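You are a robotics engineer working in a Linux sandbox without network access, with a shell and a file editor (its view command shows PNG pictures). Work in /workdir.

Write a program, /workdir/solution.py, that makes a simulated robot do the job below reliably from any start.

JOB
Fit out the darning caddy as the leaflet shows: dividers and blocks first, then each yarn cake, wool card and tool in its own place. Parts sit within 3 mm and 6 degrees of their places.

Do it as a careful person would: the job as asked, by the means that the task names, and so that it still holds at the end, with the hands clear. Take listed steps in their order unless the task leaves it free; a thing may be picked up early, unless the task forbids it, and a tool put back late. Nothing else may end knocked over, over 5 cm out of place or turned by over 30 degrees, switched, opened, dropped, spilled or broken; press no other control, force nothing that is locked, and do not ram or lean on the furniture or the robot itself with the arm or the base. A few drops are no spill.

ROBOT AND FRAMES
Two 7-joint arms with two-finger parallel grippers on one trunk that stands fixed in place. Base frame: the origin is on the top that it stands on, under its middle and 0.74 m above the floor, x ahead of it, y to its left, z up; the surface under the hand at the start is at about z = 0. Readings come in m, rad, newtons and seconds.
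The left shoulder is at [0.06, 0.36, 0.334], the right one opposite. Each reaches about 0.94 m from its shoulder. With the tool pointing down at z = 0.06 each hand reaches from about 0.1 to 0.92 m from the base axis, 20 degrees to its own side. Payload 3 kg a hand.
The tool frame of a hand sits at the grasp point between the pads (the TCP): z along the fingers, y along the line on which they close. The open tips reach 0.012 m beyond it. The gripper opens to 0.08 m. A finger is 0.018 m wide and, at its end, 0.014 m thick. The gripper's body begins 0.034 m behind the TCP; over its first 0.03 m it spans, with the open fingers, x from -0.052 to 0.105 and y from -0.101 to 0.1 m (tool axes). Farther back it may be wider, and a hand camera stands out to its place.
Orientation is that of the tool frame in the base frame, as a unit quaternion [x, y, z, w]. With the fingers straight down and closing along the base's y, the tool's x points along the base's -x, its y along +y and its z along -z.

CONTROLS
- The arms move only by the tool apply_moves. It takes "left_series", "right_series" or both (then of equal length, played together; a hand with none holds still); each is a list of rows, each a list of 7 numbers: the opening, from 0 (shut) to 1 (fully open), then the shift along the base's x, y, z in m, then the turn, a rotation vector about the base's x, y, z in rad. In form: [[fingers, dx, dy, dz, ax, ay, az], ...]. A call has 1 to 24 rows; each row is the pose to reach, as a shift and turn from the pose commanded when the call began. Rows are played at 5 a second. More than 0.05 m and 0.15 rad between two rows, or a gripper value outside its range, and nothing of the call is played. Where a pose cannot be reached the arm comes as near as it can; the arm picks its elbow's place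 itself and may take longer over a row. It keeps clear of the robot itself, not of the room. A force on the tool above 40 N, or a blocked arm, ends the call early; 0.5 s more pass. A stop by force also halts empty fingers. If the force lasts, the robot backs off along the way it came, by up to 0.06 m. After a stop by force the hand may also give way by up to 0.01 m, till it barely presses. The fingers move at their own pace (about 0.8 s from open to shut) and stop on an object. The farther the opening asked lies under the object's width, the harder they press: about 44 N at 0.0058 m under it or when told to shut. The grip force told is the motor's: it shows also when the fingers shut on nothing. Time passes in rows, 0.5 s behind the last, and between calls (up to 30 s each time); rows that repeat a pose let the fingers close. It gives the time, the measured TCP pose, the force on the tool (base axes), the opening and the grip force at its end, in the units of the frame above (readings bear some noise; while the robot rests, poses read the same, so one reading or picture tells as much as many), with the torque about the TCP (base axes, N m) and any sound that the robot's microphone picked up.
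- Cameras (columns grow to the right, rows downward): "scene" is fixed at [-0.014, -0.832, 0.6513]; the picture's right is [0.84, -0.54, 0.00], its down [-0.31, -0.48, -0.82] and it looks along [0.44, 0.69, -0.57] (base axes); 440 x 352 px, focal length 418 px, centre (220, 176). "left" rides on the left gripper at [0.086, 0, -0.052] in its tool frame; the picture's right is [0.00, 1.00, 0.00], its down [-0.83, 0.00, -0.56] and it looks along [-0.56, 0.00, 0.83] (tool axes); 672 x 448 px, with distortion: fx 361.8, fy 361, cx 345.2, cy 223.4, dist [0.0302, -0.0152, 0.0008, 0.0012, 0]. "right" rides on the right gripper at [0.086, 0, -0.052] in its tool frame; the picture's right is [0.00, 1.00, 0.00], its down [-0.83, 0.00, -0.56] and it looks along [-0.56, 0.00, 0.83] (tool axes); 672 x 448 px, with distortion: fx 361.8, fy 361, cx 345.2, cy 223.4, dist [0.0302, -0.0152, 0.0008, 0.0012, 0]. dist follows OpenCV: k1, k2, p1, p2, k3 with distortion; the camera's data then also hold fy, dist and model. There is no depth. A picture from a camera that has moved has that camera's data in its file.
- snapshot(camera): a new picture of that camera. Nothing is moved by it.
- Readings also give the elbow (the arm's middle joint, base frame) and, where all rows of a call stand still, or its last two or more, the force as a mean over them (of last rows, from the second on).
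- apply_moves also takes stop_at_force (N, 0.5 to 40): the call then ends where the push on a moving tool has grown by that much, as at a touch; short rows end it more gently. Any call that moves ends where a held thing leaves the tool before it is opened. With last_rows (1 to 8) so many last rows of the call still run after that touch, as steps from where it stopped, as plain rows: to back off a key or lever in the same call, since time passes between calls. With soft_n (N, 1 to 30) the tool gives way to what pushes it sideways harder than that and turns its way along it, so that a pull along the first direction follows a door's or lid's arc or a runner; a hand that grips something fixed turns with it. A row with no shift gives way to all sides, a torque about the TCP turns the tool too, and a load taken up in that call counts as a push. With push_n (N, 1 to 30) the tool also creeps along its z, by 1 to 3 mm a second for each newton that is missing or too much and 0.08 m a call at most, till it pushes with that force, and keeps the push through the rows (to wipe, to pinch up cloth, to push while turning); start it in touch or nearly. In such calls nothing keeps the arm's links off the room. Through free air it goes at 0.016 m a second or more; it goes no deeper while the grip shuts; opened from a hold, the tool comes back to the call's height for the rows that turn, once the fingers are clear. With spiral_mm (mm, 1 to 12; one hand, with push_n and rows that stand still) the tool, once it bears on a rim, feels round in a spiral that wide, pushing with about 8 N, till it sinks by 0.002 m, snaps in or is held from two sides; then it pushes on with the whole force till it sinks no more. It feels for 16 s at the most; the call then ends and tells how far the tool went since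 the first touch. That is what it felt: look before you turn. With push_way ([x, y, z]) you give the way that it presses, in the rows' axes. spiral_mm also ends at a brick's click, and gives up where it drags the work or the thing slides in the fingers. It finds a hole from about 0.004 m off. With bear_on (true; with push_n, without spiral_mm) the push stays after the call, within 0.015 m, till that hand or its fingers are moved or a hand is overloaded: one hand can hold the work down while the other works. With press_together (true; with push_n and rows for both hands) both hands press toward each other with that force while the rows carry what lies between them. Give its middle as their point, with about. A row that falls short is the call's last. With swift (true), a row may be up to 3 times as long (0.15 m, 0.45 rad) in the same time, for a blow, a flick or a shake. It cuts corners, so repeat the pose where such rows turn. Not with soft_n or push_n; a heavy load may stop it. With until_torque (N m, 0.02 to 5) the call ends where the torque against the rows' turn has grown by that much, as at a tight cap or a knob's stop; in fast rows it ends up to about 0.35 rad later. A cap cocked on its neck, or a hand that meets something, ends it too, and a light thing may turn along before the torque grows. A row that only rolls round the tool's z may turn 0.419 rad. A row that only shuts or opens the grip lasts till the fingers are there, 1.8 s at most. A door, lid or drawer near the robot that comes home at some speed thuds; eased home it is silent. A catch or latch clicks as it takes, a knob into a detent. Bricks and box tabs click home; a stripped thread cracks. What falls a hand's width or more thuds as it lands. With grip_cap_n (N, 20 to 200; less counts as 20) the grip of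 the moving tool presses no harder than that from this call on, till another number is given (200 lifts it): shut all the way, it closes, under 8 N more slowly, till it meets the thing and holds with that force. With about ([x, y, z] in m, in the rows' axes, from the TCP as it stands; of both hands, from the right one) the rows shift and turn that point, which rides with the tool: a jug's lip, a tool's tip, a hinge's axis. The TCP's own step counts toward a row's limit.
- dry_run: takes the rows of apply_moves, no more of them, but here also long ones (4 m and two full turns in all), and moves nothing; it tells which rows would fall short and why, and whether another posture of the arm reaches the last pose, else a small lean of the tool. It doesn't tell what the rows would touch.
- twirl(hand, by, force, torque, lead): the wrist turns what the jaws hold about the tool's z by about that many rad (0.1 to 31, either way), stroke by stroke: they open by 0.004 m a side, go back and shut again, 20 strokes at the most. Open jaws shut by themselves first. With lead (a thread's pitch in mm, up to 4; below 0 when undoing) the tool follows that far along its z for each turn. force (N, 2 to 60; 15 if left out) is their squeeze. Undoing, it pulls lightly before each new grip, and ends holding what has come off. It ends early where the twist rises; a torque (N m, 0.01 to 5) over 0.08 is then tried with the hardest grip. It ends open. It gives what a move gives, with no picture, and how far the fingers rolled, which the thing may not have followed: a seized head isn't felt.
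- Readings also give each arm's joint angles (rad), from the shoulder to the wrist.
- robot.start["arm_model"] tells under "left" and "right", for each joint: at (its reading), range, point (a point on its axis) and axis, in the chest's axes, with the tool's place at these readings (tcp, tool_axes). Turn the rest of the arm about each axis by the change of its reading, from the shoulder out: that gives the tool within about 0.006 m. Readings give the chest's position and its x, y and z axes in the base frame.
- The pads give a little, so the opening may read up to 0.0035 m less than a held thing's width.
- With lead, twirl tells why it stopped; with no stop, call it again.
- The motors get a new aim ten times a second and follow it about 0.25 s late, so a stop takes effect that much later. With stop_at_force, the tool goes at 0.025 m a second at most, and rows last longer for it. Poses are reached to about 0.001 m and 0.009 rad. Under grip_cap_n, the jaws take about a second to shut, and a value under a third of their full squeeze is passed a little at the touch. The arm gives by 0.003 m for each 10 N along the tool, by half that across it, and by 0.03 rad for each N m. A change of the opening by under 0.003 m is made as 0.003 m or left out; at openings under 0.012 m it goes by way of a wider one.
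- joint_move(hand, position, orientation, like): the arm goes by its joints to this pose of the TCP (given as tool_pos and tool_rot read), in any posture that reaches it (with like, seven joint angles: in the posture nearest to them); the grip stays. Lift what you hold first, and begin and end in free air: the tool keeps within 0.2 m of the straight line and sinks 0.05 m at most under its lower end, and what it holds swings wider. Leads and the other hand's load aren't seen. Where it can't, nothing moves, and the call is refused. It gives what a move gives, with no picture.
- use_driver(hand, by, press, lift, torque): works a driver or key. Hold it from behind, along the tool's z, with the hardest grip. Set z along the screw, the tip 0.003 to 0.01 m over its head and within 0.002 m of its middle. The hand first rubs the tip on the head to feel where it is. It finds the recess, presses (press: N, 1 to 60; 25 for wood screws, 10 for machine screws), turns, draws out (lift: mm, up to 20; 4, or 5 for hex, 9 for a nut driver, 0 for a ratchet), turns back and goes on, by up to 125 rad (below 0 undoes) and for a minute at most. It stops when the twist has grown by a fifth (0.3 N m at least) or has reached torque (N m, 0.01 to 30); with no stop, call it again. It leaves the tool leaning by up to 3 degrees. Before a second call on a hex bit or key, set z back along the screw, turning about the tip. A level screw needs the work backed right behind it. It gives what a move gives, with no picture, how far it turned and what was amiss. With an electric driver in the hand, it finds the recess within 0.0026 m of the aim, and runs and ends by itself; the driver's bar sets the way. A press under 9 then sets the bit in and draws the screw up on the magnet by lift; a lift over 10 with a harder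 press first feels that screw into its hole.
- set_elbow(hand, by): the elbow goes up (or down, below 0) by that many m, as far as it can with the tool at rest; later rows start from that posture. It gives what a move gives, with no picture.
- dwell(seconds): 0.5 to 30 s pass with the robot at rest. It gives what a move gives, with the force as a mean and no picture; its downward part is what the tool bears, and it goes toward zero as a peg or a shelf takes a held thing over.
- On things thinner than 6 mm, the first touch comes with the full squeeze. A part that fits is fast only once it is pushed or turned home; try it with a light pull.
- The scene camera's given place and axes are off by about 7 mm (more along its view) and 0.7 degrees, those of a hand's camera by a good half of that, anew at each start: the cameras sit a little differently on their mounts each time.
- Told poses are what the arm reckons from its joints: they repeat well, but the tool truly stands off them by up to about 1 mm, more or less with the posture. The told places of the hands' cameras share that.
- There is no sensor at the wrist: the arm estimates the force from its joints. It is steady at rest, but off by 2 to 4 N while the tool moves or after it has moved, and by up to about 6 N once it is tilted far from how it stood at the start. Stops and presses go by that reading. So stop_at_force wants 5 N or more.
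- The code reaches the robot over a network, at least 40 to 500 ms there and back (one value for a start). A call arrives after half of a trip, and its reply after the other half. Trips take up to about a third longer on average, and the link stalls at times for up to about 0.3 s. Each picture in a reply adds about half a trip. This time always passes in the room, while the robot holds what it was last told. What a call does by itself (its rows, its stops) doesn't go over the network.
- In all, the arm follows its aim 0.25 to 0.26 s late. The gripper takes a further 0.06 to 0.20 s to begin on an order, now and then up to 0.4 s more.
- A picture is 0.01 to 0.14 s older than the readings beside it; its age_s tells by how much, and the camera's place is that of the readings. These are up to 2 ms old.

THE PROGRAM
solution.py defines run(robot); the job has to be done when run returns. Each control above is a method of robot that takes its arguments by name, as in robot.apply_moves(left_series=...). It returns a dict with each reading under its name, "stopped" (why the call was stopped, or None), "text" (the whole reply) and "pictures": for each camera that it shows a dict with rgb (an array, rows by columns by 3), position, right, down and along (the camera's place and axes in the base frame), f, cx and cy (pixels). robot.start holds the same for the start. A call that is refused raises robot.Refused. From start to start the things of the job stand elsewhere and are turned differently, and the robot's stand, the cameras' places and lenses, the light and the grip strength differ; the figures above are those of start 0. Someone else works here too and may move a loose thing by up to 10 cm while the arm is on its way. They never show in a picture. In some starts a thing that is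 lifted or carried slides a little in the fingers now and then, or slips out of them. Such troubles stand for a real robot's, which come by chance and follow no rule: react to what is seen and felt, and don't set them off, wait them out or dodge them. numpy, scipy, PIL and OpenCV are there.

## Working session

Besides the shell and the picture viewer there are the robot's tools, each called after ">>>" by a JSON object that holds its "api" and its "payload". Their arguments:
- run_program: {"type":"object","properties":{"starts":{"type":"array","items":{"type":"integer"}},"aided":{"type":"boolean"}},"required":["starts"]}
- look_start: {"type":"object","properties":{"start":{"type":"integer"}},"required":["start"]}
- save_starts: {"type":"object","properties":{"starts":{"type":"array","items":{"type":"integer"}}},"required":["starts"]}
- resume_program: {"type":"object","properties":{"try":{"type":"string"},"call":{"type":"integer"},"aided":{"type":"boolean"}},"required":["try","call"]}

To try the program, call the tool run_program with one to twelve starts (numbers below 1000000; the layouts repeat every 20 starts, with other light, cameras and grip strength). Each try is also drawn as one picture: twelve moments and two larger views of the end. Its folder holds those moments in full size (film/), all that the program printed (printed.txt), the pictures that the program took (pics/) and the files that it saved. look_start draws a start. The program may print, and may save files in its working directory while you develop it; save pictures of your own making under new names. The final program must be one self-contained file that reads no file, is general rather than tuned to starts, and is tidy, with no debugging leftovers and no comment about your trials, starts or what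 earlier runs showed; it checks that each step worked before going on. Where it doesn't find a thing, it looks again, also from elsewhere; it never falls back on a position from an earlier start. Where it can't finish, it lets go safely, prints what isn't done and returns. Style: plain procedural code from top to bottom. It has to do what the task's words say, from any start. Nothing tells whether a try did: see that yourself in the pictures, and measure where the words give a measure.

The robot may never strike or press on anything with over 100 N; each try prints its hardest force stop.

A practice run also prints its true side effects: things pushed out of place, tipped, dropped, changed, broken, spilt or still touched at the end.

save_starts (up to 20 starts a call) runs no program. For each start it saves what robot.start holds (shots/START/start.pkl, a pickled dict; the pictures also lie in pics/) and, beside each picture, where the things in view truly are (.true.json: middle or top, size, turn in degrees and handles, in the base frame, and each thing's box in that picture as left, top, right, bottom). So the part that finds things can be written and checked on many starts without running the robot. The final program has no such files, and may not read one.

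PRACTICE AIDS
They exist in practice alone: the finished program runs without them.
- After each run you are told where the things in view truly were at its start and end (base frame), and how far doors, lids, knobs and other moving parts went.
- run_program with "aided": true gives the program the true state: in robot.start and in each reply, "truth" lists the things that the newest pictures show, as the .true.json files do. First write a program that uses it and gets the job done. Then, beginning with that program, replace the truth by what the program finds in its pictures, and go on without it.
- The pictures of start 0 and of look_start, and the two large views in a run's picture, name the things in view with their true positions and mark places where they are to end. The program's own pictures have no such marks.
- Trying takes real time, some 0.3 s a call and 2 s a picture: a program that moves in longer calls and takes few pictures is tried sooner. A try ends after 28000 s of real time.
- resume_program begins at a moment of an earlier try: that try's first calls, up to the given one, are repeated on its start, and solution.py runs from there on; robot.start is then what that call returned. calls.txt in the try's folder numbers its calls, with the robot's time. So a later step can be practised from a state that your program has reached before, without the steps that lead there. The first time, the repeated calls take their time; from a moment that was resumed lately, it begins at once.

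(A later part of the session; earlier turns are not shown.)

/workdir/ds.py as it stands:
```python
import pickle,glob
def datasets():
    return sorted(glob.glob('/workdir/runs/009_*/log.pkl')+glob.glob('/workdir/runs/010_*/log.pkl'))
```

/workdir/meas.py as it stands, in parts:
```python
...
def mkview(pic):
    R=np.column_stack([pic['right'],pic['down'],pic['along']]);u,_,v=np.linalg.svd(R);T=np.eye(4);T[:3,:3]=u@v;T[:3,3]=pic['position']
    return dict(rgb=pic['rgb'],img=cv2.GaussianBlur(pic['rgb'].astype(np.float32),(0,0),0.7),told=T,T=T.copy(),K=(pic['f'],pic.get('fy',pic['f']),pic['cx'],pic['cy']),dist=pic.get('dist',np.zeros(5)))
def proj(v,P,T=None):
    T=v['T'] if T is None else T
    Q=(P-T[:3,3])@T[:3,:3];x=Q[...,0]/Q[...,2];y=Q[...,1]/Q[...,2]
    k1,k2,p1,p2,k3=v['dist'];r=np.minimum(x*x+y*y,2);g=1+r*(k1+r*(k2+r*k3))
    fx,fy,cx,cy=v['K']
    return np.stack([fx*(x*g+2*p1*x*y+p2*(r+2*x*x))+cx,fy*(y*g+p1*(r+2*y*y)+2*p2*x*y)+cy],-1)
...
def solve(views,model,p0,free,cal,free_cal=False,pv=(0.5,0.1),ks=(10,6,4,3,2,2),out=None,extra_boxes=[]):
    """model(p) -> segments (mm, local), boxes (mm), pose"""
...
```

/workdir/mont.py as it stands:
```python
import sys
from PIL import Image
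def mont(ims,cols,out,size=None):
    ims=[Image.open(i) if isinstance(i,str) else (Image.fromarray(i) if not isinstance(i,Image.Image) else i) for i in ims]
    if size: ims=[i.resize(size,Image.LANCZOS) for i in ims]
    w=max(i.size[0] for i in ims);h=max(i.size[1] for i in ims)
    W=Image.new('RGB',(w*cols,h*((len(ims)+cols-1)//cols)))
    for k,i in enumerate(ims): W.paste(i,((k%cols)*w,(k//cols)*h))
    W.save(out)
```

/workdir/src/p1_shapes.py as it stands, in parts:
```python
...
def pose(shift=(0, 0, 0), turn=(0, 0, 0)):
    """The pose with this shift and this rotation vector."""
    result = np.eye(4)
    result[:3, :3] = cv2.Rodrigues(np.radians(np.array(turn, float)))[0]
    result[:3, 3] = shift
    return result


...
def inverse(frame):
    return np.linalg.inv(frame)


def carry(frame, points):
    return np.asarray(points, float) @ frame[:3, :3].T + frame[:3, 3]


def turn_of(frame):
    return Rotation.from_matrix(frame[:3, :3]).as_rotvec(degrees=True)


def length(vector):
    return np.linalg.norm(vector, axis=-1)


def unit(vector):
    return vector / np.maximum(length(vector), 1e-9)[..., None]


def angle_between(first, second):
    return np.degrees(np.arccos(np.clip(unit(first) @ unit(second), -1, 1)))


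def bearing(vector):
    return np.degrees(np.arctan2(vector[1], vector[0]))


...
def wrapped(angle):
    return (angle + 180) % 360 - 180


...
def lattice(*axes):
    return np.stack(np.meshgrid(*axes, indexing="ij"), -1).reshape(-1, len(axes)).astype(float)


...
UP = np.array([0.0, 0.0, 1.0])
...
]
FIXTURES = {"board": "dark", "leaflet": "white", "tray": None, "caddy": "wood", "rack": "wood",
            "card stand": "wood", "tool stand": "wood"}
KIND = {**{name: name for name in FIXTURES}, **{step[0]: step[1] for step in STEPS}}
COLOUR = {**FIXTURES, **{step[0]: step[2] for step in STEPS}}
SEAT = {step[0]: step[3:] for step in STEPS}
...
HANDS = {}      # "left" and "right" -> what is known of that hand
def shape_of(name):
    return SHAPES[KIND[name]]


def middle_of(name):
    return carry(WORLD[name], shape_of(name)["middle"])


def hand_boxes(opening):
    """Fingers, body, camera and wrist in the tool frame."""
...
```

View /workdir/v/a.png

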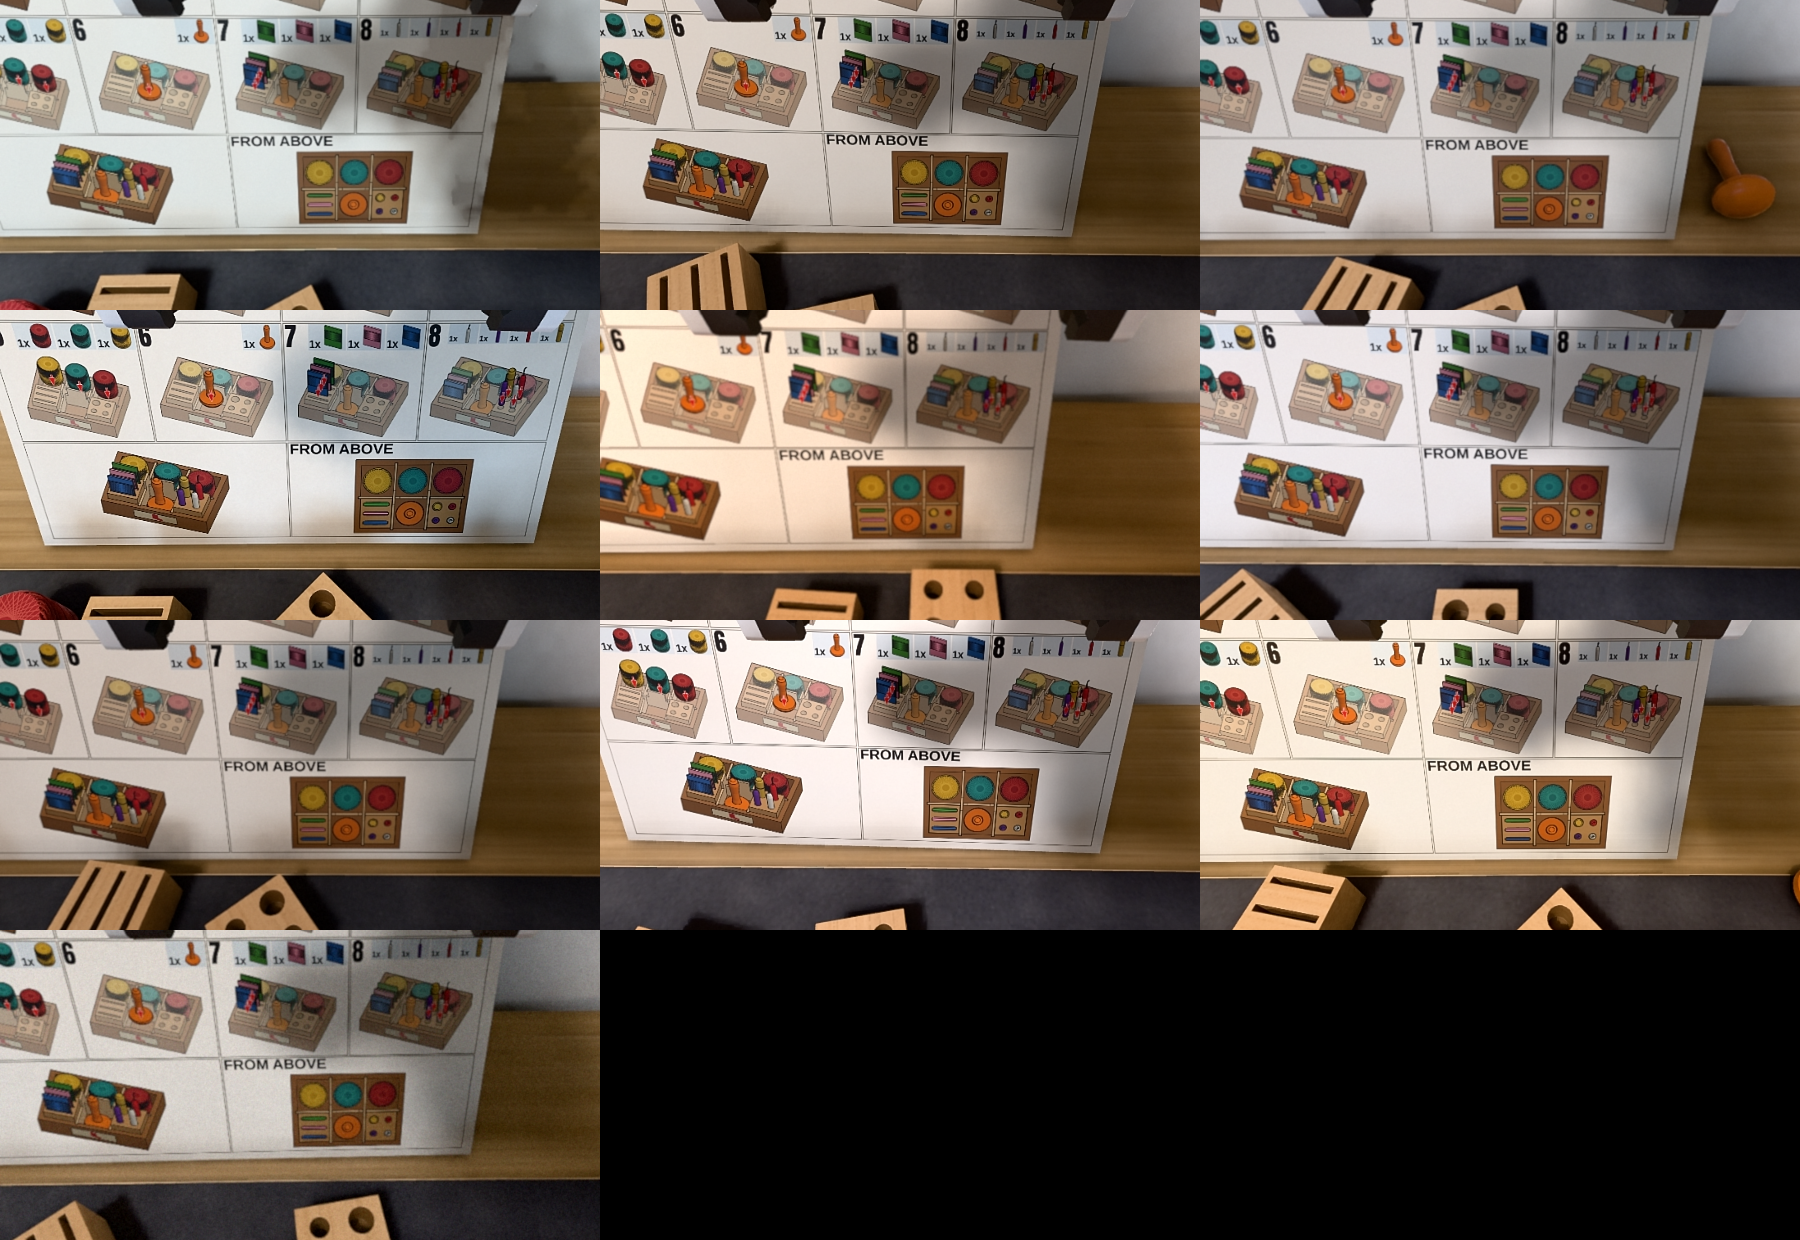

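View /workdir/v/b.png

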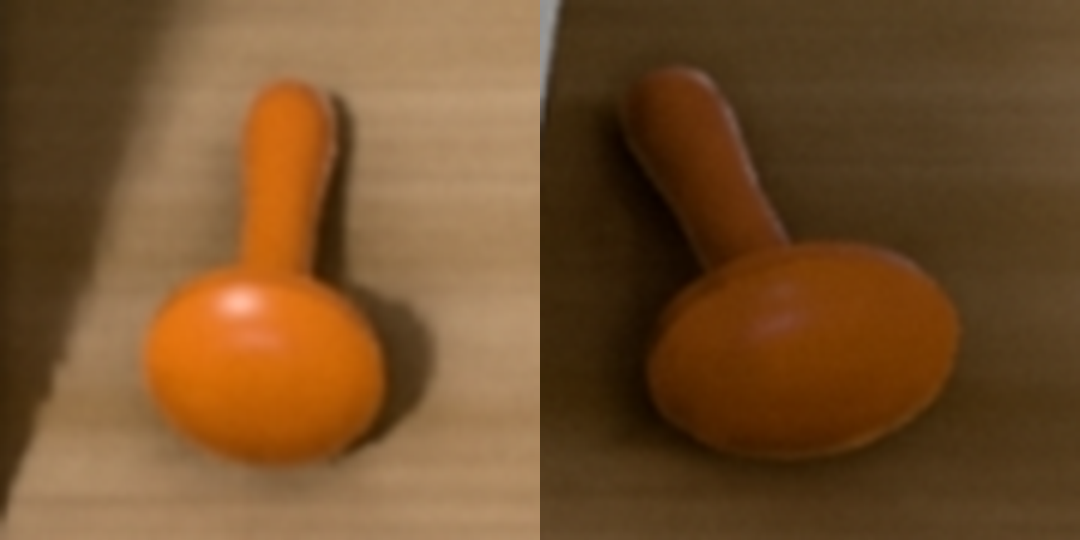

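```bash
cd /workdir; cat >> ds.py <<'E'
import numpy as np
NAMES=['long divider','left short divider','right short divider','yellow cake','teal cake','red cake','slotted block','drilled block','mushroom','blue card','pink card','green card','loom pick','crochet hook','latch hook','needle case']
def truth_of(L):
    tr=L[-1][2]['truth']; assert len(tr)==16,len(tr)
    return dict(zip(NAMES,tr))
E
cat > c1.py <<'E'
from ds import *
from meas import *
import collections
rows=collections.defaultdict(list)
for f in datasets():
    L=pickle.load(open(f,'rb')); T=truth_of(L)
    ld=np.array(T['long divider']['centre']); C=np.array([ld[0]-0.023,ld[1]-0.29,0.017])
    pts={n:np.array(t['centre'])+[0,0,{'mushroom':0.03*(t['tilt']<10),'loom pick':0.005,'crochet hook':0.005,'latch hook':0.005}.get(n,0.02)] for n,t in T.items() if 'divider' not in n and 'block' not in n}
    pts['floor']=C; pts['mat']=C+[-0.11,0,-0.008]; pts['table']=C+[0.1,-0.52,-0.017];pts['stand']=C+[-0.028,-0.24,0.02]
    for n,h,s in L:
        if n not in('survey','caddy'): continue
        v=mkview(s['pictures'][h])
        wb=np.array([1,1,1.])
        for k,p in pts.items():
            uv=proj(v,p[None]);u,w=uv[0]
            if not(30<u<640 and 10<w<320) or ((p-v['T'][:3,3])@v['T'][:3,2])<0.05: continue
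            patch=v['img'][int(w)-7:int(w)+8,int(u)-7:int(u)+8].reshape(-1,3)
            hsv=cv2.cvtColor(patch[None]/255,cv2.COLOR_RGB2HSV)[0]
            if k in('floor','mat','table','stand'): sel=np.arange(len(hsv))
            else:
                h0={'yellow':50,'teal':180,'red':355,'mush':25,'blue':215,'pink':325,'green':125,'loom':355,'croc':275,'need':45,'latc':0}[[q for q in('yellow','teal','red','mush','blue','pink','green','loom','croc','need','latc') if k.startswith(q)][0]]
                sc=hsv[:,1]*np.cos(np.radians(np.clip(2*((hsv[:,0]-h0+180)%360-180),-180,180)))
                if k=='latch hook': sc=hsv[:,2]-2*hsv[:,1]
                sel=np.argsort(-sc)[5:35]
            m=np.median(patch[sel],0); rows[k].append(cv2.cvtColor(m[None,None].astype(np.float32)/255,cv2.COLOR_RGB2HSV)[0,0])
for k,r in rows.items():
    r=np.array(r); h=r[:,0]; m=np.degrees(np.angle(np.exp(1j*np.radians(h)).mean())); h=(h-m+180)%360-180+m
    print(f'{k:14s}',len(r),'H',np.percentile(h,[0,5,50,95,100]).round(0),'S',np.percentile(r[:,1],[0,5,50,95,100]),'V',np.percentile(r[:,2],[0,50,100]))
E
python3 c1.py
```

```text
mushroom       21 H [-131. -120.   28.   29.   29.] S [0.25 0.26 0.97 0.99 0.99] V [0.23 0.66 1.  ]
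blue card      32 H [-147. -147. -145.  -23.   -8.] S [0.24 0.27 0.77 0.85 0.89] V [0.37 0.56 0.91]
pink card      38 H [-39. -34. -20.  97. 108.] S [0.2  0.25 0.37 0.42 0.46] V [0.35 0.7  0.99]
green card     37 H [ 27.  79. 111. 147. 246.] S [0.13 0.3  0.6  0.71 0.76] V [0.24 0.43 0.68]
loom pick      36 H [-3. -0.  4. 21. 24.] S [0.27 0.3  0.94 0.99 0.99] V [0.28 0.59 0.92]
crochet hook   73 H [-109.  -89.  -81.  -44.   17.] S [0.01 0.26 0.73 0.88 0.91] V [0.17 0.44 0.87]
latch hook     38 H [-8. 13. 28. 39. 58.] S [0.   0.03 0.11 0.51 0.67] V [0.4  0.78 1.  ]
needle case    37 H [31. 31. 38. 40. 44.] S [0.42 0.45 0.96 0.99 0.99] V [0.33 0.47 0.76]
table          20 H [28. 28. 32. 34. 34.] S [0.38 0.38 0.46 0.95 0.96] V [0.42 0.62 0.78]
stand          39 H [26. 27. 29. 34. 40.] S [0.33 0.37 0.44 0.56 0.93] V [0.35 0.74 1.  ]
red cake       48 H [-5. -4. -2. 30. 32.] S [0.6  0.63 0.77 0.92 0.96] V [0.15 0.59 0.83]
floor          120 H [21. 23. 26. 31. 32.] S [0.34 0.4  0.54 0.86 0.9 ] V [0.25 0.67 1.  ]
mat            80 H [-137. -130.  -66.   18.   25.] S [0.03 0.04 0.08 0.28 0.38] V [0.08 0.28 0.45]
teal cake      20 H [ -2. 164. 179. 358. 358.] S [0.59 0.62 0.85 0.96 0.96] V [0.27 0.41 0.8 ]
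yellow cake    20 H [38. 40. 44. 47. 47.] S [0.66 0.79 0.9  0.96 0.96] V [0.47 0.69 1.  ]
```

```bash
cd /workdir; python3 -c "
import pickle,cv2,numpy as np
from ds import *
from mont import mont
ims=[]
for f in datasets():
    L=pickle.load(open(f,'rb'))
    ims+=[L[i][2]['pictures'][L[i][1]]['rgb'][::-1,::-1].copy() for i in (9,1)]
mont(ims,4,'v/a.png',(504,336))
print([f.split('/')[-2] for f in datasets()])
"
```

```text
['009_start12', '009_start14', '009_start3', '010_start20', '010_start25', '010_start26', '010_start28', '010_start29', '010_start37', '010_start41']
```

View /workdir/v/a.png

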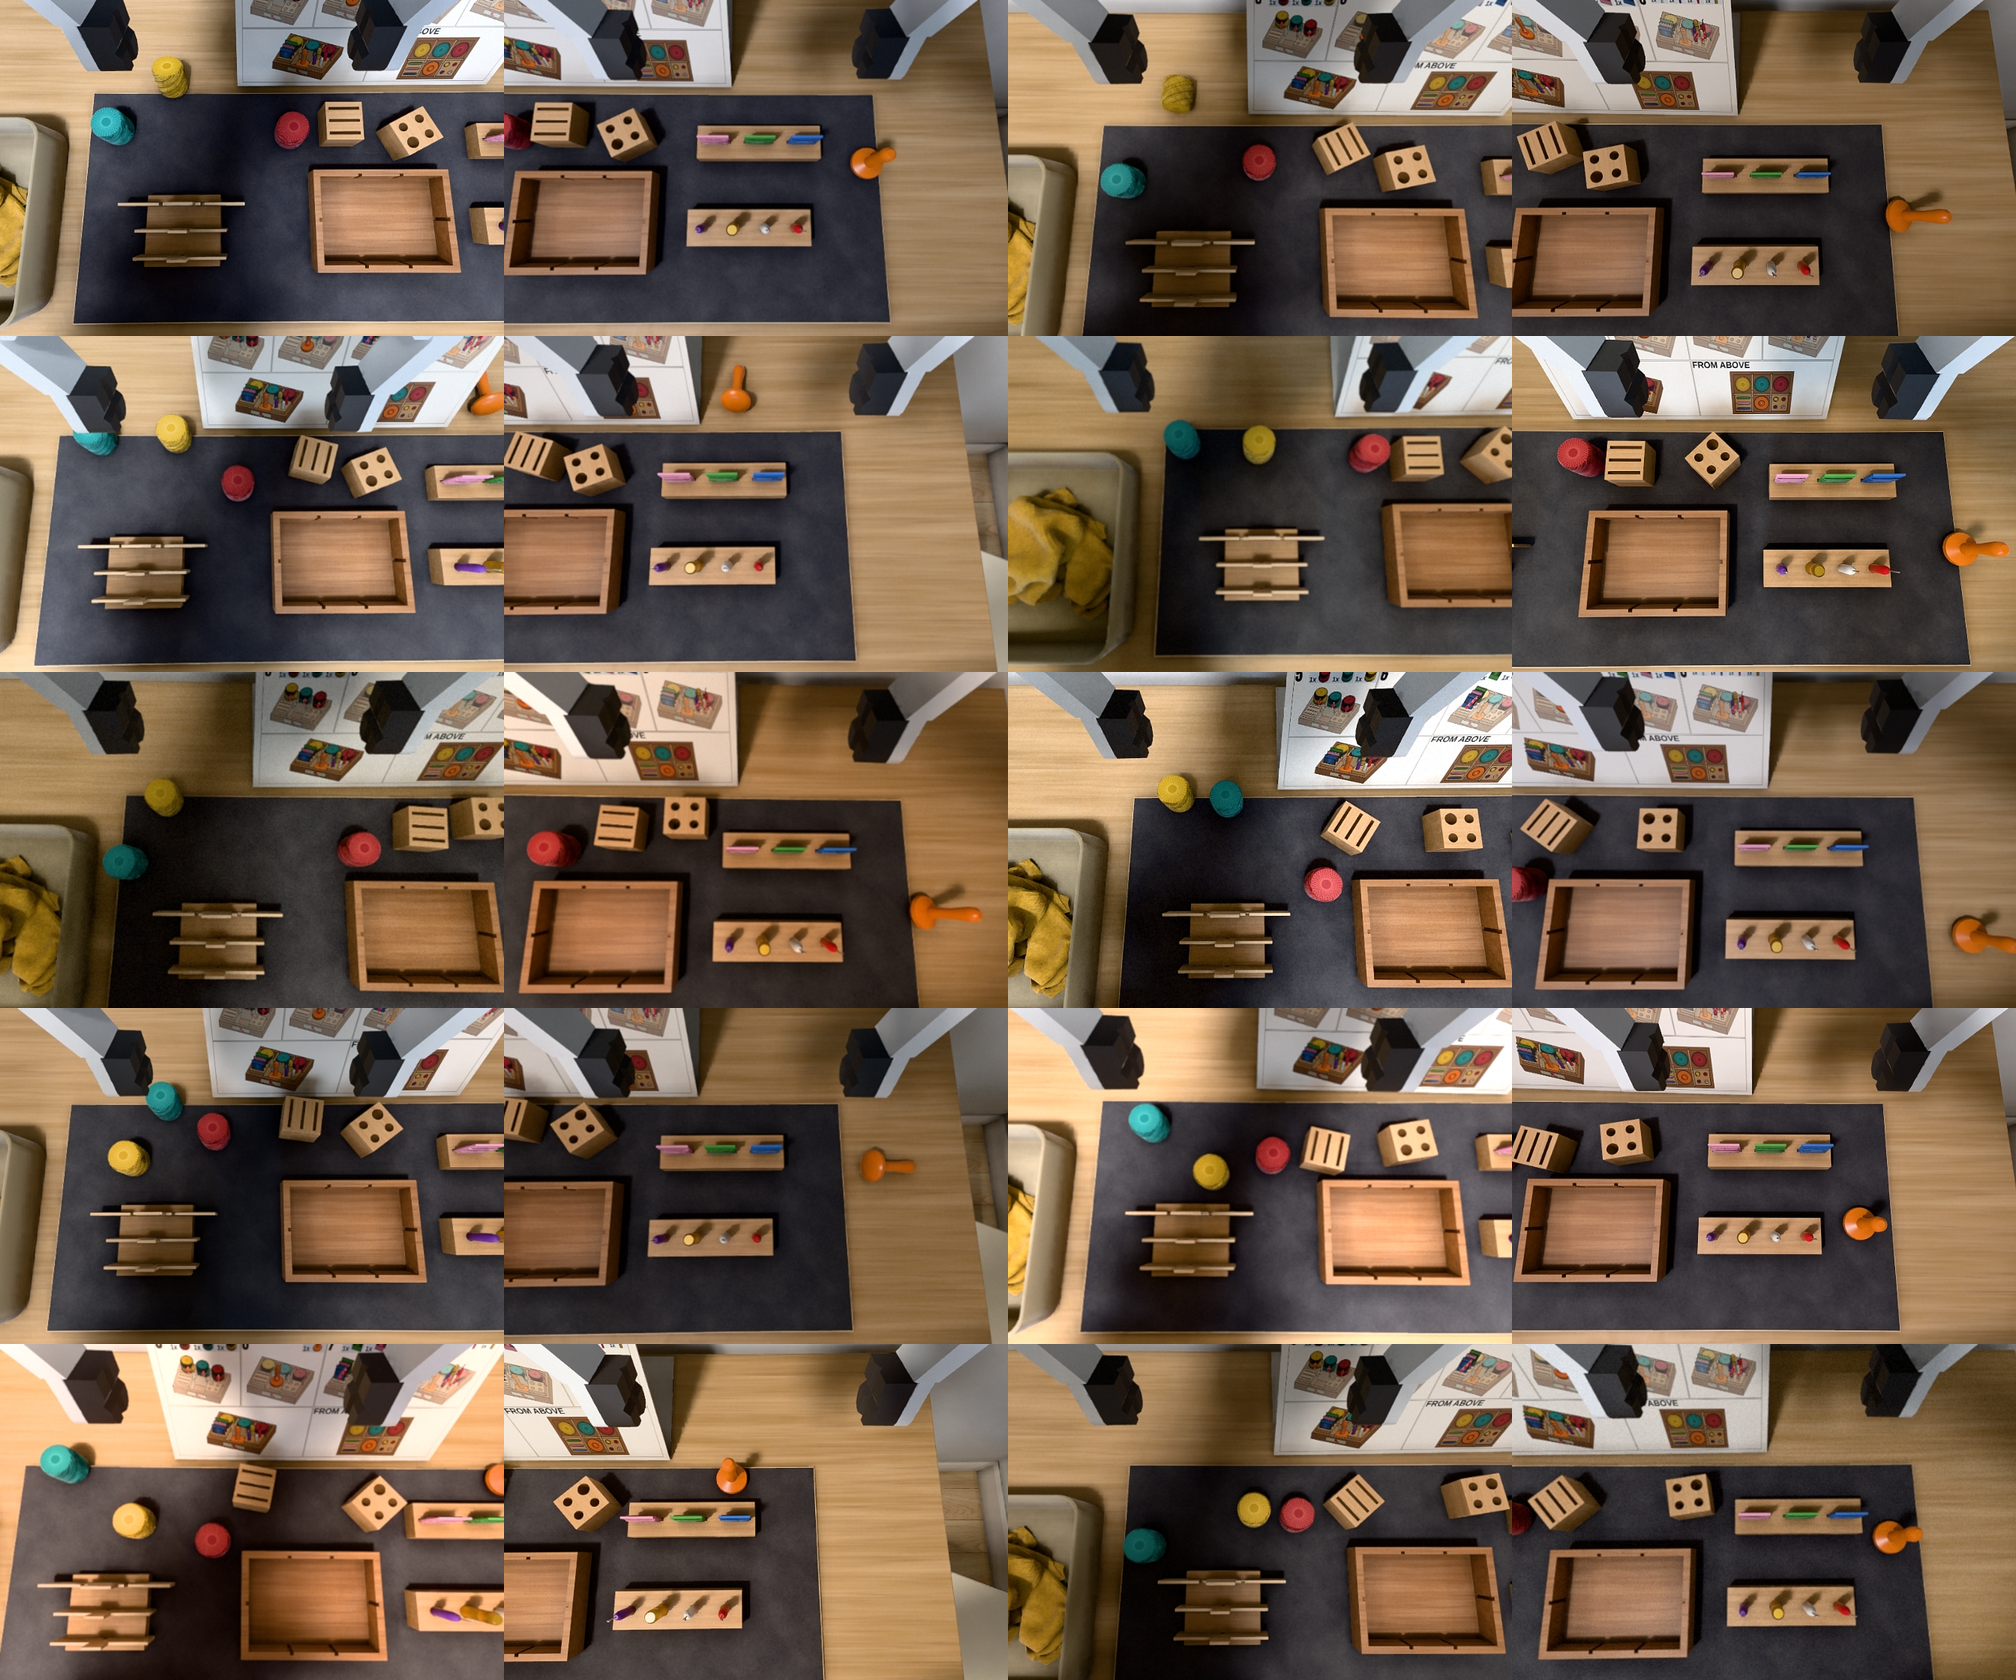

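```bash
cd /workdir; cat > src/p2_vision.py <<'E'


# ---------------------------------------------------------------- pictures

# Hue, its tolerance, and the saturation from which a colour counts.
HUES = {"wood": (29, 14, 0.22), "orange": (26, 9, 0.72), "yellow": (46, 8, 0.55), "gold": (41, 8, 0.55),
        "red": (0, 12, 0.45), "pink": (333, 22, 0.2), "purple": (277, 28, 0.3), "blue": (215, 17, 0.45),
        "teal": (181, 20, 0.4), "green": (118, 35, 0.3)}
RANDOM = np.random.default_rng(0)


def told_camera(picture):
    frame = pose(1000 * np.array(picture["position"]))
    axes = np.column_stack([picture["right"], picture["down"], picture["along"]])
    frame[:3, :3] = Rotation.from_matrix(axes).as_matrix()
    return frame


def make_view(side, picture):
    """A picture freed of its distortion, with its camera and the hands that may be in its way."""
    lens = np.array([[picture["f"], 0, picture["cx"]], [0, picture["fy"], picture["cy"]], [0, 0, 1]])
    rgb = picture["rgb"].astype(np.float32)
    maps = cv2.initUndistortRectifyMap(lens, np.array(picture["dist"]), None, lens, rgb.shape[1::-1],
                                       cv2.CV_32FC1)
    rgb = cv2.remap(rgb, *maps, cv2.INTER_CUBIC, borderMode=cv2.BORDER_REPLICATE)
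    told = told_camera(picture)
    own = hand_solids(told @ inverse(HANDS[side]["mount"]), HANDS[side]["opening"], 1.5, "fingers")
    others = [solid for other, hand in HANDS.items() if other != side
              for solid in hand_solids(hand["tool"], hand["opening"], 1.5)]
    return {"side": side, "rgb": cv2.GaussianBlur(np.clip(rgb, 0, 255), (0, 0), 0.7), "lens": lens,
            "told": told, "error": np.eye(4), "hands": own + others, "colours": {}}


def camera_of(view):
    return view["told"] @ HANDS[view["side"]]["fix"] @ view["error"]


def project(view, points):
    """Pixels and depths of points."""
    local = carry(inverse(camera_of(view)), points) @ view["lens"].T
    depth = np.maximum(local[..., 2], 1)
    return local[..., :2] / depth[..., None], depth


def framed(view, pixels, margin=5):
    return np.all((pixels > margin) & (pixels < np.array(view["rgb"].shape[1::-1]) - margin), axis=-1)


def sample(image, pixels, method=cv2.INTER_LINEAR):
    return cv2.remap(image, pixels.astype(np.float32), None, method, borderMode=cv2.BORDER_REPLICATE)


def ramp(values, low, high):
    return np.clip((values - low) / (high - low), 0, 1)


def colour_map(view, colour):
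    """How well each pixel agrees with a colour, from 0 to 1."""
    if colour not in view["colours"]:
        balanced = cv2.GaussianBlur(view["rgb"], (0, 0), 0.6) * HANDS[view["side"]]["gains"] / 255
        hue, saturation, value = cv2.split(cv2.cvtColor(balanced.astype(np.float32), cv2.COLOR_RGB2HSV))
        if colour == "dark":
            result = ramp(saturation * value, 0.12, 0.07) * ramp(value, 0.6, 0.45)
        elif colour == "white":
            result = ramp(saturation, 0.33, 0.2) * ramp(value, 0.33, 0.45)
        elif colour == "canvas":
            result = ramp(value, 0.2, 0.3)
        else:
            middle, tolerance, least = HUES[colour]
            result = (ramp(np.abs(wrapped(hue - middle)), 1.4 * tolerance, 0.7 * tolerance)
                      * ramp(saturation, least - 0.07, least + 0.07) * ramp(saturation * value, 0.04, 0.09))
        view["colours"][colour] = result.astype(np.float32)
    return view["colours"][colour]


# ---------------------------------------------------------------- what hides what

def solids_of(name, frame=None):
    frame = WORLD[name] if frame is None else frame
    return [(frame @ pose(middle), half, is_round) for middle, half, is_round in shape_of(name)["solids"]]


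def hand_solids(tool, opening, margin=0.0, part="all"):
    boxes = hand_boxes(opening)[-6 if part == "fingers" else 0:]
    return [(tool @ pose(corners.mean(axis=0)), np.ptp(corners, axis=0) / 2 + margin, False)
            for corners in boxes]


def crossings(eye, points, solid):
    """How far along the way from the eye to each point the solid begins and ends, from 0 to 1."""
    frame, half, is_round = solid
    start = (eye - frame[:3, 3]) @ frame[:3, :3]
    run = (points - eye) @ frame[:3, :3] + 1e-9
    first, second = (-half - start) / run, (half - start) / run
    near, far = np.minimum(first, second).max(axis=1), np.maximum(first, second).min(axis=1)
    if is_round:
        square = np.sum(run[:, :2] ** 2, axis=1)
        closest = -(run[:, :2] @ start[:2]) / square
        chord = np.sqrt(np.maximum(closest ** 2 - (start[:2] @ start[:2] - half[0] ** 2) / square, 0))
        near, far = np.maximum(near, closest - chord), np.minimum(far, closest + chord)
    return np.maximum(near, 0), far


def in_sight(eye, points, name, hands):
    """Which points of a thing neither its own parts, nor other things, nor the hands hide."""
    clear = np.ones(len(points), bool)
    if len(points) == 0:
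        return clear
    distance = length(points - eye)
    axis = unit(points.mean(axis=0) - eye)
    cone = np.arccos(np.clip(unit(points - eye) @ axis, -1, 1).min())
    solids = [(solid, other == name) for other in WORLD for solid in solids_of(other)]
    for solid, own in solids + [(solid, False) for solid in hands]:
        toward, size = solid[0][:3, 3] - eye, length(solid[1])
        if np.radians(angle_between(toward, axis)) - np.arcsin(min(1, size / length(toward))) < cone:
            near, far = crossings(eye, points, solid)
            blocked = (np.minimum(far, 1) - near) * distance > (0.2 if own else 1.0)
            clear &= ~(blocked & ((far < 1 - 0.5 / distance) | (not own)))
    return clear


# ---------------------------------------------------------------- fitting shapes to edges

def seen_edges(view, name):
    """The edge samples of a thing that a view should show, or None."""
    frame, edges = WORLD[name], shape_of(name)["edges"]
    eye = camera_of(view)[:3, 3]
    sight = carry(inverse(frame), eye) - edges[:, :3]
    facing = np.einsum("nij,nj->ni", edges[:, 6:12].reshape(-1, 2, 3), unit(sight))
    widths = np.where(facing > 0, edges[:, 12:14] * facing * view["lens"][0, 0] / length(sight)[:, None], 99)
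    widths = widths.min(axis=1)
    outline = (facing[:, 0] > 0) != (facing[:, 1] > 0)
    crease = (facing > 0).all(axis=1) & (edges[:, 14] == 0) & (widths > 2.5)
    points = carry(frame, edges[:, :3])
    pixels, depth = project(view, points)
    steep = np.abs(np.sum(unit(sight) * edges[:, 3:6], axis=1)) < 0.97
    keep = np.flatnonzero((outline | crease) & steep & framed(view, pixels) & (depth > 40))
    keep = keep[in_sight(eye, points[keep], name, view["hands"])]
    if len(keep) < 4:
        return None
    edges, points, pixels, depth = edges[keep], points[keep], pixels[keep], depth[keep]
    along = unit(project(view, points + 0.1 * edges[:, 3:6] @ frame[:3, :3].T)[0] - pixels)
    across = along[:, ::-1] * (-1, 1)
    lens = view["lens"] @ camera_of(view)[:3, :3].T
    pull = (across @ lens[:2] - np.sum(across * pixels, axis=1)[:, None] * lens[2]) / depth[:, None]
    outward = (edges[:, 6:9] + edges[:, 9:12]) @ frame[:3, :3].T
    sign = np.where(np.sum(pull * outward, axis=1) < 0, -1, 1)[:, None]
    blurred = outline[keep] & (edges[:, 14] == 0) & (widths[keep] > 0.6) & (widths[keep] < 2.5)
    return {"points": points, "pixels": pixels, "along": along, "across": sign * across, "pull": sign * pull,
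            "outline": outline[keep], "weight": np.where(blurred, 0.3, 1.0)}


def edge_profiles(view, name, seen, reach):
    """Offsets across the edges in pixels, the contrast there, and how well the colours fit an edge."""
    offsets = np.arange(-reach - 2, reach + 2.25, 0.5)
    line = seen["pixels"][:, None] + offsets[:, None] * seen["across"][:, None]
    rgb = np.mean([sample(view["rgb"], line + shift * seen["along"][:, None], cv2.INTER_CUBIC)
                   for shift in (-1.2, 0, 1.2)], axis=0)
    contrast = length(rgb[:, 5:-3] - rgb[:, 3:-5])
    agrees = sample(colour_map(view, COLOUR[name]), line)
    inside, outside = agrees[:, :-8], agrees[:, 8:]
    if COLOUR[name] in ("wood", "canvas"):
        fits = 0.6 + 0.4 * np.maximum(inside, outside)
    else:
        fits = np.where(seen["outline"][:, None], 0.15 + 0.85 * ramp(inside - outside, 0, 0.6),
                        0.5 * np.minimum(inside, outside))
    return offsets[4:-4], contrast, fits


def edge_evidence(contrast, fits):
    """High only on the crests of the contrast."""
    crest = contrast / (ndimage.maximum_filter1d(contrast, 7, axis=1) + 0.5)
    return fits * crest ** 2 * contrast ** 2 / (contrast ** 2 + 25)


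def edge_offsets(view, name, seen, reach):
    """Where the picture shows each edge, and how far that can be trusted."""
    offsets, contrast, fits = edge_profiles(view, name, seen, reach)
    before, at, after = contrast[:, :-2], contrast[:, 1:-1], contrast[:, 2:]
    merit = ((at >= before) & (at > after)) * np.sqrt(at) * fits[:, 1:-1]
    best = np.arange(len(at)), np.argmax(merit * np.exp(-1.4 * (offsets[1:-1] / reach) ** 2), axis=1)
    shift = 0.25 * (before - after)[best] / np.minimum((before - 2 * at + after)[best], -1e-6)
    trust = (merit[best] > 0) * ramp(at[best], 2.5, 14) * fits[:, 1:-1][best] * seen["weight"]
    return offsets[1:-1][best[1]] + np.clip(shift, -0.3, 0.3), trust


def leverage(seen, frame):
    """How many pixels each edge moves for each mm and degree that it moves in a frame."""
    moment = np.cross(seen["points"] - frame[:3, 3], seen["pull"]) * np.pi / 180
    return np.hstack([seen["pull"] @ frame[:3, :3], moment @ frame[:3, :3]])


def with_riders(name):
    """A thing and all that has been put into it."""
    return [name] + [rider for part in PLACED if SEAT[part][0] == name for rider in with_riders(part)]


def frame_of(name):
    """The frame in which a thing's play is given: the tool's if it is held, else level at its middle."""
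    return next((hand["tool"] for hand in HANDS.values() if hand["holds"] == name), pose(middle_of(name)))


def nudge(name, frame, change):
    motion = frame @ pose(change[:3], change[3:]) @ inverse(frame)
    for rider in with_riders(name):
        WORLD[rider] = motion @ WORLD[rider]


def rough_fit(views, name, play):
    """Try many poses within the play, in ever smaller steps, and keep the best."""
    frame, total = frame_of(name), np.zeros(6)
    for share in (1, 0.5, 0.25):
        trials = RANDOM.normal(size=(900, 6)) * play * share * RANDOM.uniform(0.3, 1.1, (900, 1))
        trials[0] = 0
        merit, count = np.zeros(len(trials)), 1
        for view, rider in itertools.product(views, with_riders(name)):
            seen = seen_edges(view, rider)
            if seen:
                seen = {key: value[::1 + len(value) // 200] for key, value in seen.items()}
                moves = trials @ leverage(seen, frame).T
                reach = int(np.clip(3 * moves.std(), 3, 60))
                evidence = edge_evidence(*edge_profiles(view, rider, seen, reach)[1:])
                evidence = ndimage.gaussian_filter1d(evidence, max(1, moves.std() / 2.5), axis=1)
                evidence[:, [0, -1]] = 0
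                columns = np.clip(np.rint(2 * (moves + reach)), 0, 4 * reach).astype(int)
                merit += evidence[np.arange(len(evidence)), columns] @ seen["weight"]
                count += len(evidence)
        best = trials[np.argmax(merit / count - 0.002 * np.sum(((total + trials) / play) ** 2, axis=1))]
        nudge(name, frame, best)
        total += best


def fit(views, plays, reaches=(4, 3, 2, 2), anchor=None, calibrate=False):
    """Fit the poses of things, each within its play, and the small errors of the views together.

    The anchor is the side whose view counts as exact. Calibrating also fits the cameras' mounts.
    """
    views_play = (0.4, 0.4, 0.4, 0.07, 0.07, 0.07) if anchor is None else (1, 1, 1, 0.15, 0.15, 0.15)
    sigmas = {**plays, **{index: views_play for index, view in enumerate(views) if view["side"] != anchor},
              **{view["side"]: (4, 4, 4, 0.5, 0.5, 0.5) for view in views if calibrate}}
    columns = {key: slice(6 * index, 6 * index + 6) for index, key in enumerate(sigmas)}
    stiffness = 6 / np.concatenate(list(sigmas.values())) ** 2
    frames = {name: frame_of(name) for name in plays}
    names = dict.fromkeys(rider for name in plays for rider in with_riders(name))
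    total = np.zeros(len(stiffness))
    for reach in reaches:
        rows, offsets, trusts = [np.zeros((0, len(total)))], [[]], [[]]
        for (index, view), name in itertools.product(enumerate(views), names):
            seen = seen_edges(view, name)
            if seen:
                row = np.zeros((len(seen["points"]), len(total)))
                for key in columns.keys() & {index, view["side"]}:
                    row[:, columns[key]] = -leverage(seen, camera_of(view))
                for key in plays:
                    if name in with_riders(key):
                        row[:, columns[key]] = leverage(seen, frames[key])
                offset, trust = edge_offsets(view, name, seen, reach)
                rows, offsets, trusts = rows + [row], offsets + [offset], trusts + [trust]
        rows, offsets, trusts = np.vstack(rows), np.concatenate(offsets), np.concatenate(trusts)
        change = np.zeros(len(total))
        for tolerance in np.geomspace(reach / 2, max(0.45, reach / 7), 6):
            weighted = rows.T * (trusts / (1 + ((offsets - rows @ change) / tolerance) ** 2))
            change = np.linalg.solve(weighted @ rows + np.diag(stiffness), weighted @ offsets - stiffness * total)
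        total += change
        for key, span in columns.items():
            step = pose(*change[span].reshape(2, 3))
            if key in plays:
                nudge(key, frames[key], change[span])
            elif key in HANDS:
                HANDS[key]["fix"] = HANDS[key]["fix"] @ step
            else:
                views[key]["error"] = views[key]["error"] @ step


def seen_skin(view, name):
    """The pixels at which a view should show the surface of a thing."""
    skin = shape_of(name)["skin"]
    skin = skin[::1 + len(skin) // 500]
    eye, points = camera_of(view)[:3, 3], carry(WORLD[name], skin[:, :3])
    pixels, depth = project(view, points)
    facing = np.sum(unit(eye - points) * (skin[:, 3:] @ WORLD[name][:3, :3].T), axis=1) > 0.3
    keep = np.flatnonzero(facing & framed(view, pixels) & (depth > 40))
    return pixels[keep[in_sight(eye, points[keep], name, view["hands"])]]


def support(views, name):
    """How well the views bear out a thing in its pose, from 0 to 1."""
    edges, skin = [np.zeros(8)], [np.zeros(2)]
    for view in views:
        seen, pixels = seen_edges(view, name), seen_skin(view, name)
        if seen and len(pixels):
            evidence = edge_evidence(*edge_profiles(view, name, seen, 3)[1:])[:, 4:9].max(axis=1)
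            edges.append(evidence if COLOUR[name] == "wood" else evidence[seen["outline"]])
            skin.append(sample(colour_map(view, COLOUR[name]), pixels[None])[0])
    return np.concatenate(edges).mean() * min(1, 1.3 * np.concatenate(skin).mean())


# ---------------------------------------------------------------- searching

CELL = 3.0      # mm for each pixel of the maps that are searched


def edge_field(view):
    """Edge strength with twice the edge's direction in the base frame as its phase, and where it counts."""
    if "field" not in view:
        slope = cv2.Sobel(view["rgb"], -1, 1, 0, scale=0.125) + 1j * cv2.Sobel(view["rgb"], -1, 0, 1, scale=0.125)
        field = np.sum(slope ** 2, axis=2)
        camera = camera_of(view)
        field = np.conj(field) * np.exp(2j * np.radians(bearing(camera[:3, 0]))) / (np.abs(field) + 60)
        free = np.ones(field.shape, np.float32)
        for frame, half, _ in view["hands"]:
            pixels, depth = project(view, carry(frame, half * lattice(*[(-1, 1)] * 3)))
            if depth.min() > 10:
                cv2.fillConvexPoly(free, cv2.convexHull(pixels.astype(np.int32)), 0)
        field = cv2.GaussianBlur(np.dstack([field.real, field.imag]).astype(np.float32), (0, 0), 2)
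        view["field"] = np.dstack([field * free[..., None], free])
    return view["field"]


def level_map(views, colour, corner, size, height):
    """Edges and colour that the views show, on average, in a level plane."""
    total = np.zeros((*size, 4), np.float32)
    plane = np.array([[0, CELL, corner[0]], [CELL, 0, corner[1]], [0, 0, height], [0, 0, 1]])
    for view in views:
        field = edge_field(view)
        image = np.dstack([field, colour_map(view, colour) * field[..., 2]])
        total += cv2.warpPerspective(image, view["lens"] @ inverse(camera_of(view))[:3] @ plane,
                                     tuple(size[::-1]), flags=cv2.INTER_LINEAR | cv2.WARP_INVERSE_MAP)
    total /= np.maximum(total[..., 2:3], 1)
    return [np.ascontiguousarray(total[..., index]) for index in (0, 1, 3)]


def likely_poses(views, name, rests, middle, span, count):
    """The poses near a point in which a thing, resting in one of the given ways, matches best."""
    shape = shape_of(name)
    rim = int(length(shape["half"]) / CELL) + 3
    inner = (2 * np.asarray(span) / CELL).astype(int) + 1
    corner, levels = np.asarray(middle)[:2] - span, {}

    def window(point):
        level = round(point[2] / 4)
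        if level not in levels:
            levels[level] = level_map(views, COLOUR[name], corner - rim * CELL, inner + 2 * rim, 4 * level)
        x, y = np.rint(point[:2] / CELL).astype(int) + rim
        return [image[x:x + inner[0], y:y + inner[1]] for image in levels[level]]

    best, chosen = np.full(inner, -1.0), np.zeros(inner, int)
    for index, rest in enumerate(rests):
        edges, skin = shape["edges"], shape["skin"]
        rises = edges[:, 6:12].reshape(-1, 2, 3) @ rest[2, :3]
        edges = edges[(rises.max(axis=1) > 0.05) & ((rises.min(axis=1) < 0.05) | (edges[:, 14] == 0))
                      & (carry(rest, edges[:, :3])[:, 2] < 130)]
        skin = skin[(skin[:, 3:] @ rest[2, :3] > -0.1) & (carry(rest, skin[:, :3])[:, 2] < 130)]
        edges, skin = (rows[RANDOM.permutation(len(rows))[:most]] for rows, most in ((edges, 140), (skin, 50)))
        lines, fill = np.zeros(inner, np.float32), np.zeros(inner, np.float32)
        for point, along in zip(carry(rest, edges[:, :3]), edges[:, 3:6] @ rest[:3, :3].T):
            real, imaginary, _ = window(point)
            lines -= np.float32(along[0] ** 2 - along[1] ** 2) * real + np.float32(2 * along[0] * along[1]) * imaginary
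        for point in carry(rest, skin[:, :3]):
            fill += window(point)[2]
        merit = (lines / len(edges) + (0.03 if COLOUR[name] == "wood" else 0.3)) * fill / len(skin)
        chosen[merit > best] = index
        best = np.maximum(best, merit)
    peaks = np.argwhere((best == ndimage.maximum_filter(best, 7)) & (best > max(0.02, 0.5 * best.max())))
    peaks = peaks[np.argsort(-best[tuple(peaks.T)])]
    poses = (pose((*(corner + CELL * peak), 0)) @ rests[chosen[tuple(peak)]] for peak in peaks)
    return list(itertools.islice((frame for frame in poses if not overlaps(name, frame)), count))


def overlaps(name, frame):
    """Whether a thing in this pose would lie deep inside another."""
    points = carry(frame, shape_of(name)["cloud"][::7])
    if KIND[name] == "board":
        return False
    return any(np.mean(distances(points, solids_of(other)) < 1) > 0.3
               for other in WORLD if other not in (name, "board"))


def distances(points, solids):
    """From each point to the nearest of the solids; below 0 inside."""
    result = np.full(points.shape[:-1], 1e3)
    for frame, half, is_round in solids:
        local = np.abs((points - frame[:3, 3]) @ frame[:3, :3])
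        if is_round:
            local[..., 0], local[..., 1] = length(local[..., :2]), 0
        beyond = local - half
        result = np.minimum(result, length(np.maximum(beyond, 0)) + np.minimum(beyond.max(axis=-1), 0))
    return result
E
sed -i 's/^HANDS = {} .*/HANDS = {}      # "left" and "right" -> what is known of that hand\nPLACED = []     # the parts that have been seen in their places/; s/"tray": None/"tray": "canvas"/' src/p1_shapes.py
cat > lib.py <<'E'
import glob,pickle,time,sys
_src=''.join(open(f).read() for f in sorted(glob.glob('/workdir/src/p[0-9]_*.py')))
open('/workdir/_all.py','w').write(_src)
exec(compile(_src,'/workdir/_all.py','exec'))
from mont import mont
np.set_printoptions(precision=2,suppress=True,linewidth=200)
def tool_from(r,s):
    T=pose(1000*np.array(r[s+'_tool_pos']));T[:3,:3]=Rotation.from_quat(r[s+'_tool_rot']).as_matrix();return T
def init_hands(start):
    WORLD.clear();PLACED.clear()
    for s in('left','right'):
        T=tool_from(start,s)
        HANDS[s]=dict(tool=pose((0,0,2000)),opening=80,holds=None,fix=np.eye(4),gains=np.ones(3),mount=inverse(T)@told_camera(start['pictures'][s]))
def draw(view,names,zoom=None,size=(672,448),pad=15):
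    pts=[(n,seen_edges(view,n)) for n in names if n in WORLD];pts=[s['pixels'] for n,s in pts if s]
    im=np.clip(view['rgb'],0,255).astype(np.uint8)
    lo=np.zeros(2,int);hi=np.array(im.shape[1::-1])
    if zoom:
        z=[seen_edges(view,n) for n in zoom if n in WORLD];z=[s['pixels'] for s in z if s]
        if z:
            z=np.vstack(z);c=(z.min(0)+z.max(0))/2;h=np.ptp(z,axis=0)/2+pad;h=np.array(size)*max(h/size);h=h/max(1,max(2*h/hi))
            c=np.clip(c,h,hi-h);lo=np.maximum(c-h,0).astype(int);hi=(c+h).astype(int)
    c=im[lo[1]:hi[1],lo[0]:hi[0]];k=np.array(size)/c.shape[1::-1]
    im=cv2.resize(c,size,interpolation=cv2.INTER_CUBIC)
    for p in pts:
        for a in (p-lo+0.5)*k-0.5:
            cv2.circle(im,(int(round(a[0])),int(round(a[1]))),1 if k[0]>2.5 else 0,(0,255,0),-1)
    return im[::-1,::-1].copy()
def show(T): return f"[{T[0,3]:.1f} {T[1,3]:.1f} {T[2,3]:.1f} yaw {bearing(T[:3,0]):.2f} tilt {angle_between(T[:3,2],UP):.1f}]"
E
cat > t1.py <<'E'
from lib import *
from ds import *
for f in datasets():
    L=pickle.load(open(f,'rb'));T=truth_of(L);init_hands(L[-1][2])
    V=[(n,make_view(h,s['pictures'][h])) for n,h,s in L if h]
    t=time.time()
    sv=[v for n,v in V if n=='survey']
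    rests=[pose((0,0,9),(0,0,a)) for a in np.arange(-90,90,3.)]
    c=likely_poses(sv,'caddy',rests,(400,0),(250,450),3)
    t1=time.time()
    WORLD['caddy']=c[0]
    cv=[v for n,v in V if n=='caddy']
    s0=support(cv,'caddy')
    fit(cv,{'caddy':(5,5,.7,.1,.1,2)},(12,8,5,3,2,2),calibrate=True)
    print(f[-16:-8],len(c),show(c[0]),show(WORLD['caddy']),1000*np.array(T['long divider']['centre'][:2])-(23,290),round(s0,2),round(support(cv,'caddy'),2),round(support(sv,'caddy'),2),'t',round(t1-t,1),round(time.time()-t1,1))
    print('    ',[np.r_[HANDS[s]['fix'][:3,3],turn_of(HANDS[s]['fix'])] for s in HANDS])
E
python3 t1.py
```

```text
_start12 1 [360.0 18.0 9.0 yaw 0.00 tilt 0.0] [356.5 19.7 9.3 yaw -0.01 tilt 0.0] [355.  20.] 0.4 0.86 0.92 t 0.8 0.5
     [array([ 0.59, -2.67, -0.13, -0.04, -0.14,  0.13]), array([ 0.23, -1.73, -1.9 ,  0.14,  0.1 ,  0.06])]
_start14 1 [303.0 18.0 9.0 yaw 0.00 tilt 0.0] [305.0 20.5 9.3 yaw 0.12 tilt 0.0] [305.  20.] 0.4 0.92 0.87 t 0.8 0.4
     [array([-1.12, -1.02, -1.56, -0.41,  0.34,  0.07]), array([-2.23, -0.08, -0.89,  0.01, -0.17,  0.17])]
9_start3 1 [354.0 78.0 9.0 yaw 0.00 tilt 0.0] [355.5 76.1 9.3 yaw 0.05 tilt 0.0] [355.  70.] 0.42 0.66 0.84 t 0.8 0.4
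     [array([-1.57,  3.48, -5.48, -0.22, -0.34,  0.18]), array([-2.85, -0.29,  0.59, -0.02,  0.16,  0.09])]
_start20 1 [360.0 -81.0 9.0 yaw 0.00 tilt 0.0] [359.4 -82.4 9.2 yaw -0.25 tilt 0.0] [355. -80.] 0.41 0.68 0.69 t 0.8 0.4
     [array([ 0.05,  1.86, -1.72,  0.38,  0.09,  0.18]), array([ 1.14, -2.05,  4.99, -0.25, -0.37, -0.06])]
_start25 2 [300.0 -21.0 9.0 yaw 0.00 tilt 0.0] [302.6 -24.5 9.2 yaw -0.40 tilt 0.1] [305. -30.] 0.38 0.68 0.64 t 0.8 0.4
     [array([-0.76,  0.35,  2.33,  0.18,  0.09,  0.03]), array([ 0.56,  0.67,  3.04, -0.24, -0.45, -0.05])]
_start26 1 [306.0 -30.0 9.0 yaw 0.00 tilt 0.0] [305.6 -30.4 9.1 yaw -0.28 tilt 0.0] [305. -30.] 0.51 0.93 0.85 t 0.8 0.4
     [array([ 1.58,  0.19, -3.18, -0.28,  0.06,  0.31]), array([-0.9 ,  0.47,  3.45,  0.02, -0.08, -0.2 ])]
_start28 1 [354.0 72.0 9.0 yaw 0.00 tilt 0.0] [354.7 69.5 8.8 yaw -0.02 tilt 0.0] [355.  70.] 0.38 0.91 0.93 t 0.8 0.4
     [array([ 2.33,  0.42, -6.59,  0.11,  0.06, -0.18]), array([-4.19,  1.83, -2.28,  0.01, -0.12,  0.16])]
_start29 1 [360.0 21.0 9.0 yaw 0.00 tilt 0.0] [355.9 20.4 8.7 yaw -0.25 tilt 0.0] [355.  20.] 0.31 0.82 0.86 t 0.8 0.5
     [array([ 0.14, -0.51,  3.65, -0.22, -0.03, -0.17]), array([ 4.66, -1.71, -3.43, -0.08,  0.11, -0.03])]
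_start37 2 [303.0 126.0 9.0 yaw 0.00 tilt 0.0] [306.2 123.1 9.4 yaw -0.16 tilt 0.1] [305. 120.] 0.31 0.74 0.78 t 0.8 0.4
     [array([-0.88, -0.34,  1.97, -0.05, -0.05, -0.26]), array([-0.81,  1.13,  0.24,  0.04, -0.31,  0.45])]
_start41 2 [306.0 -27.0 9.0 yaw 0.00 tilt 0.0] [304.5 -30.4 9.1 yaw 0.41 tilt 0.0] [305. -30.] 0.35 0.9 0.73 t 0.8 0.4
     [array([-2.99, -0.61, -2.93,  0.53, -0.26, -0.04]), array([-1.29, -2.15,  1.78,  0.07, -0.06,  0.14])]
```

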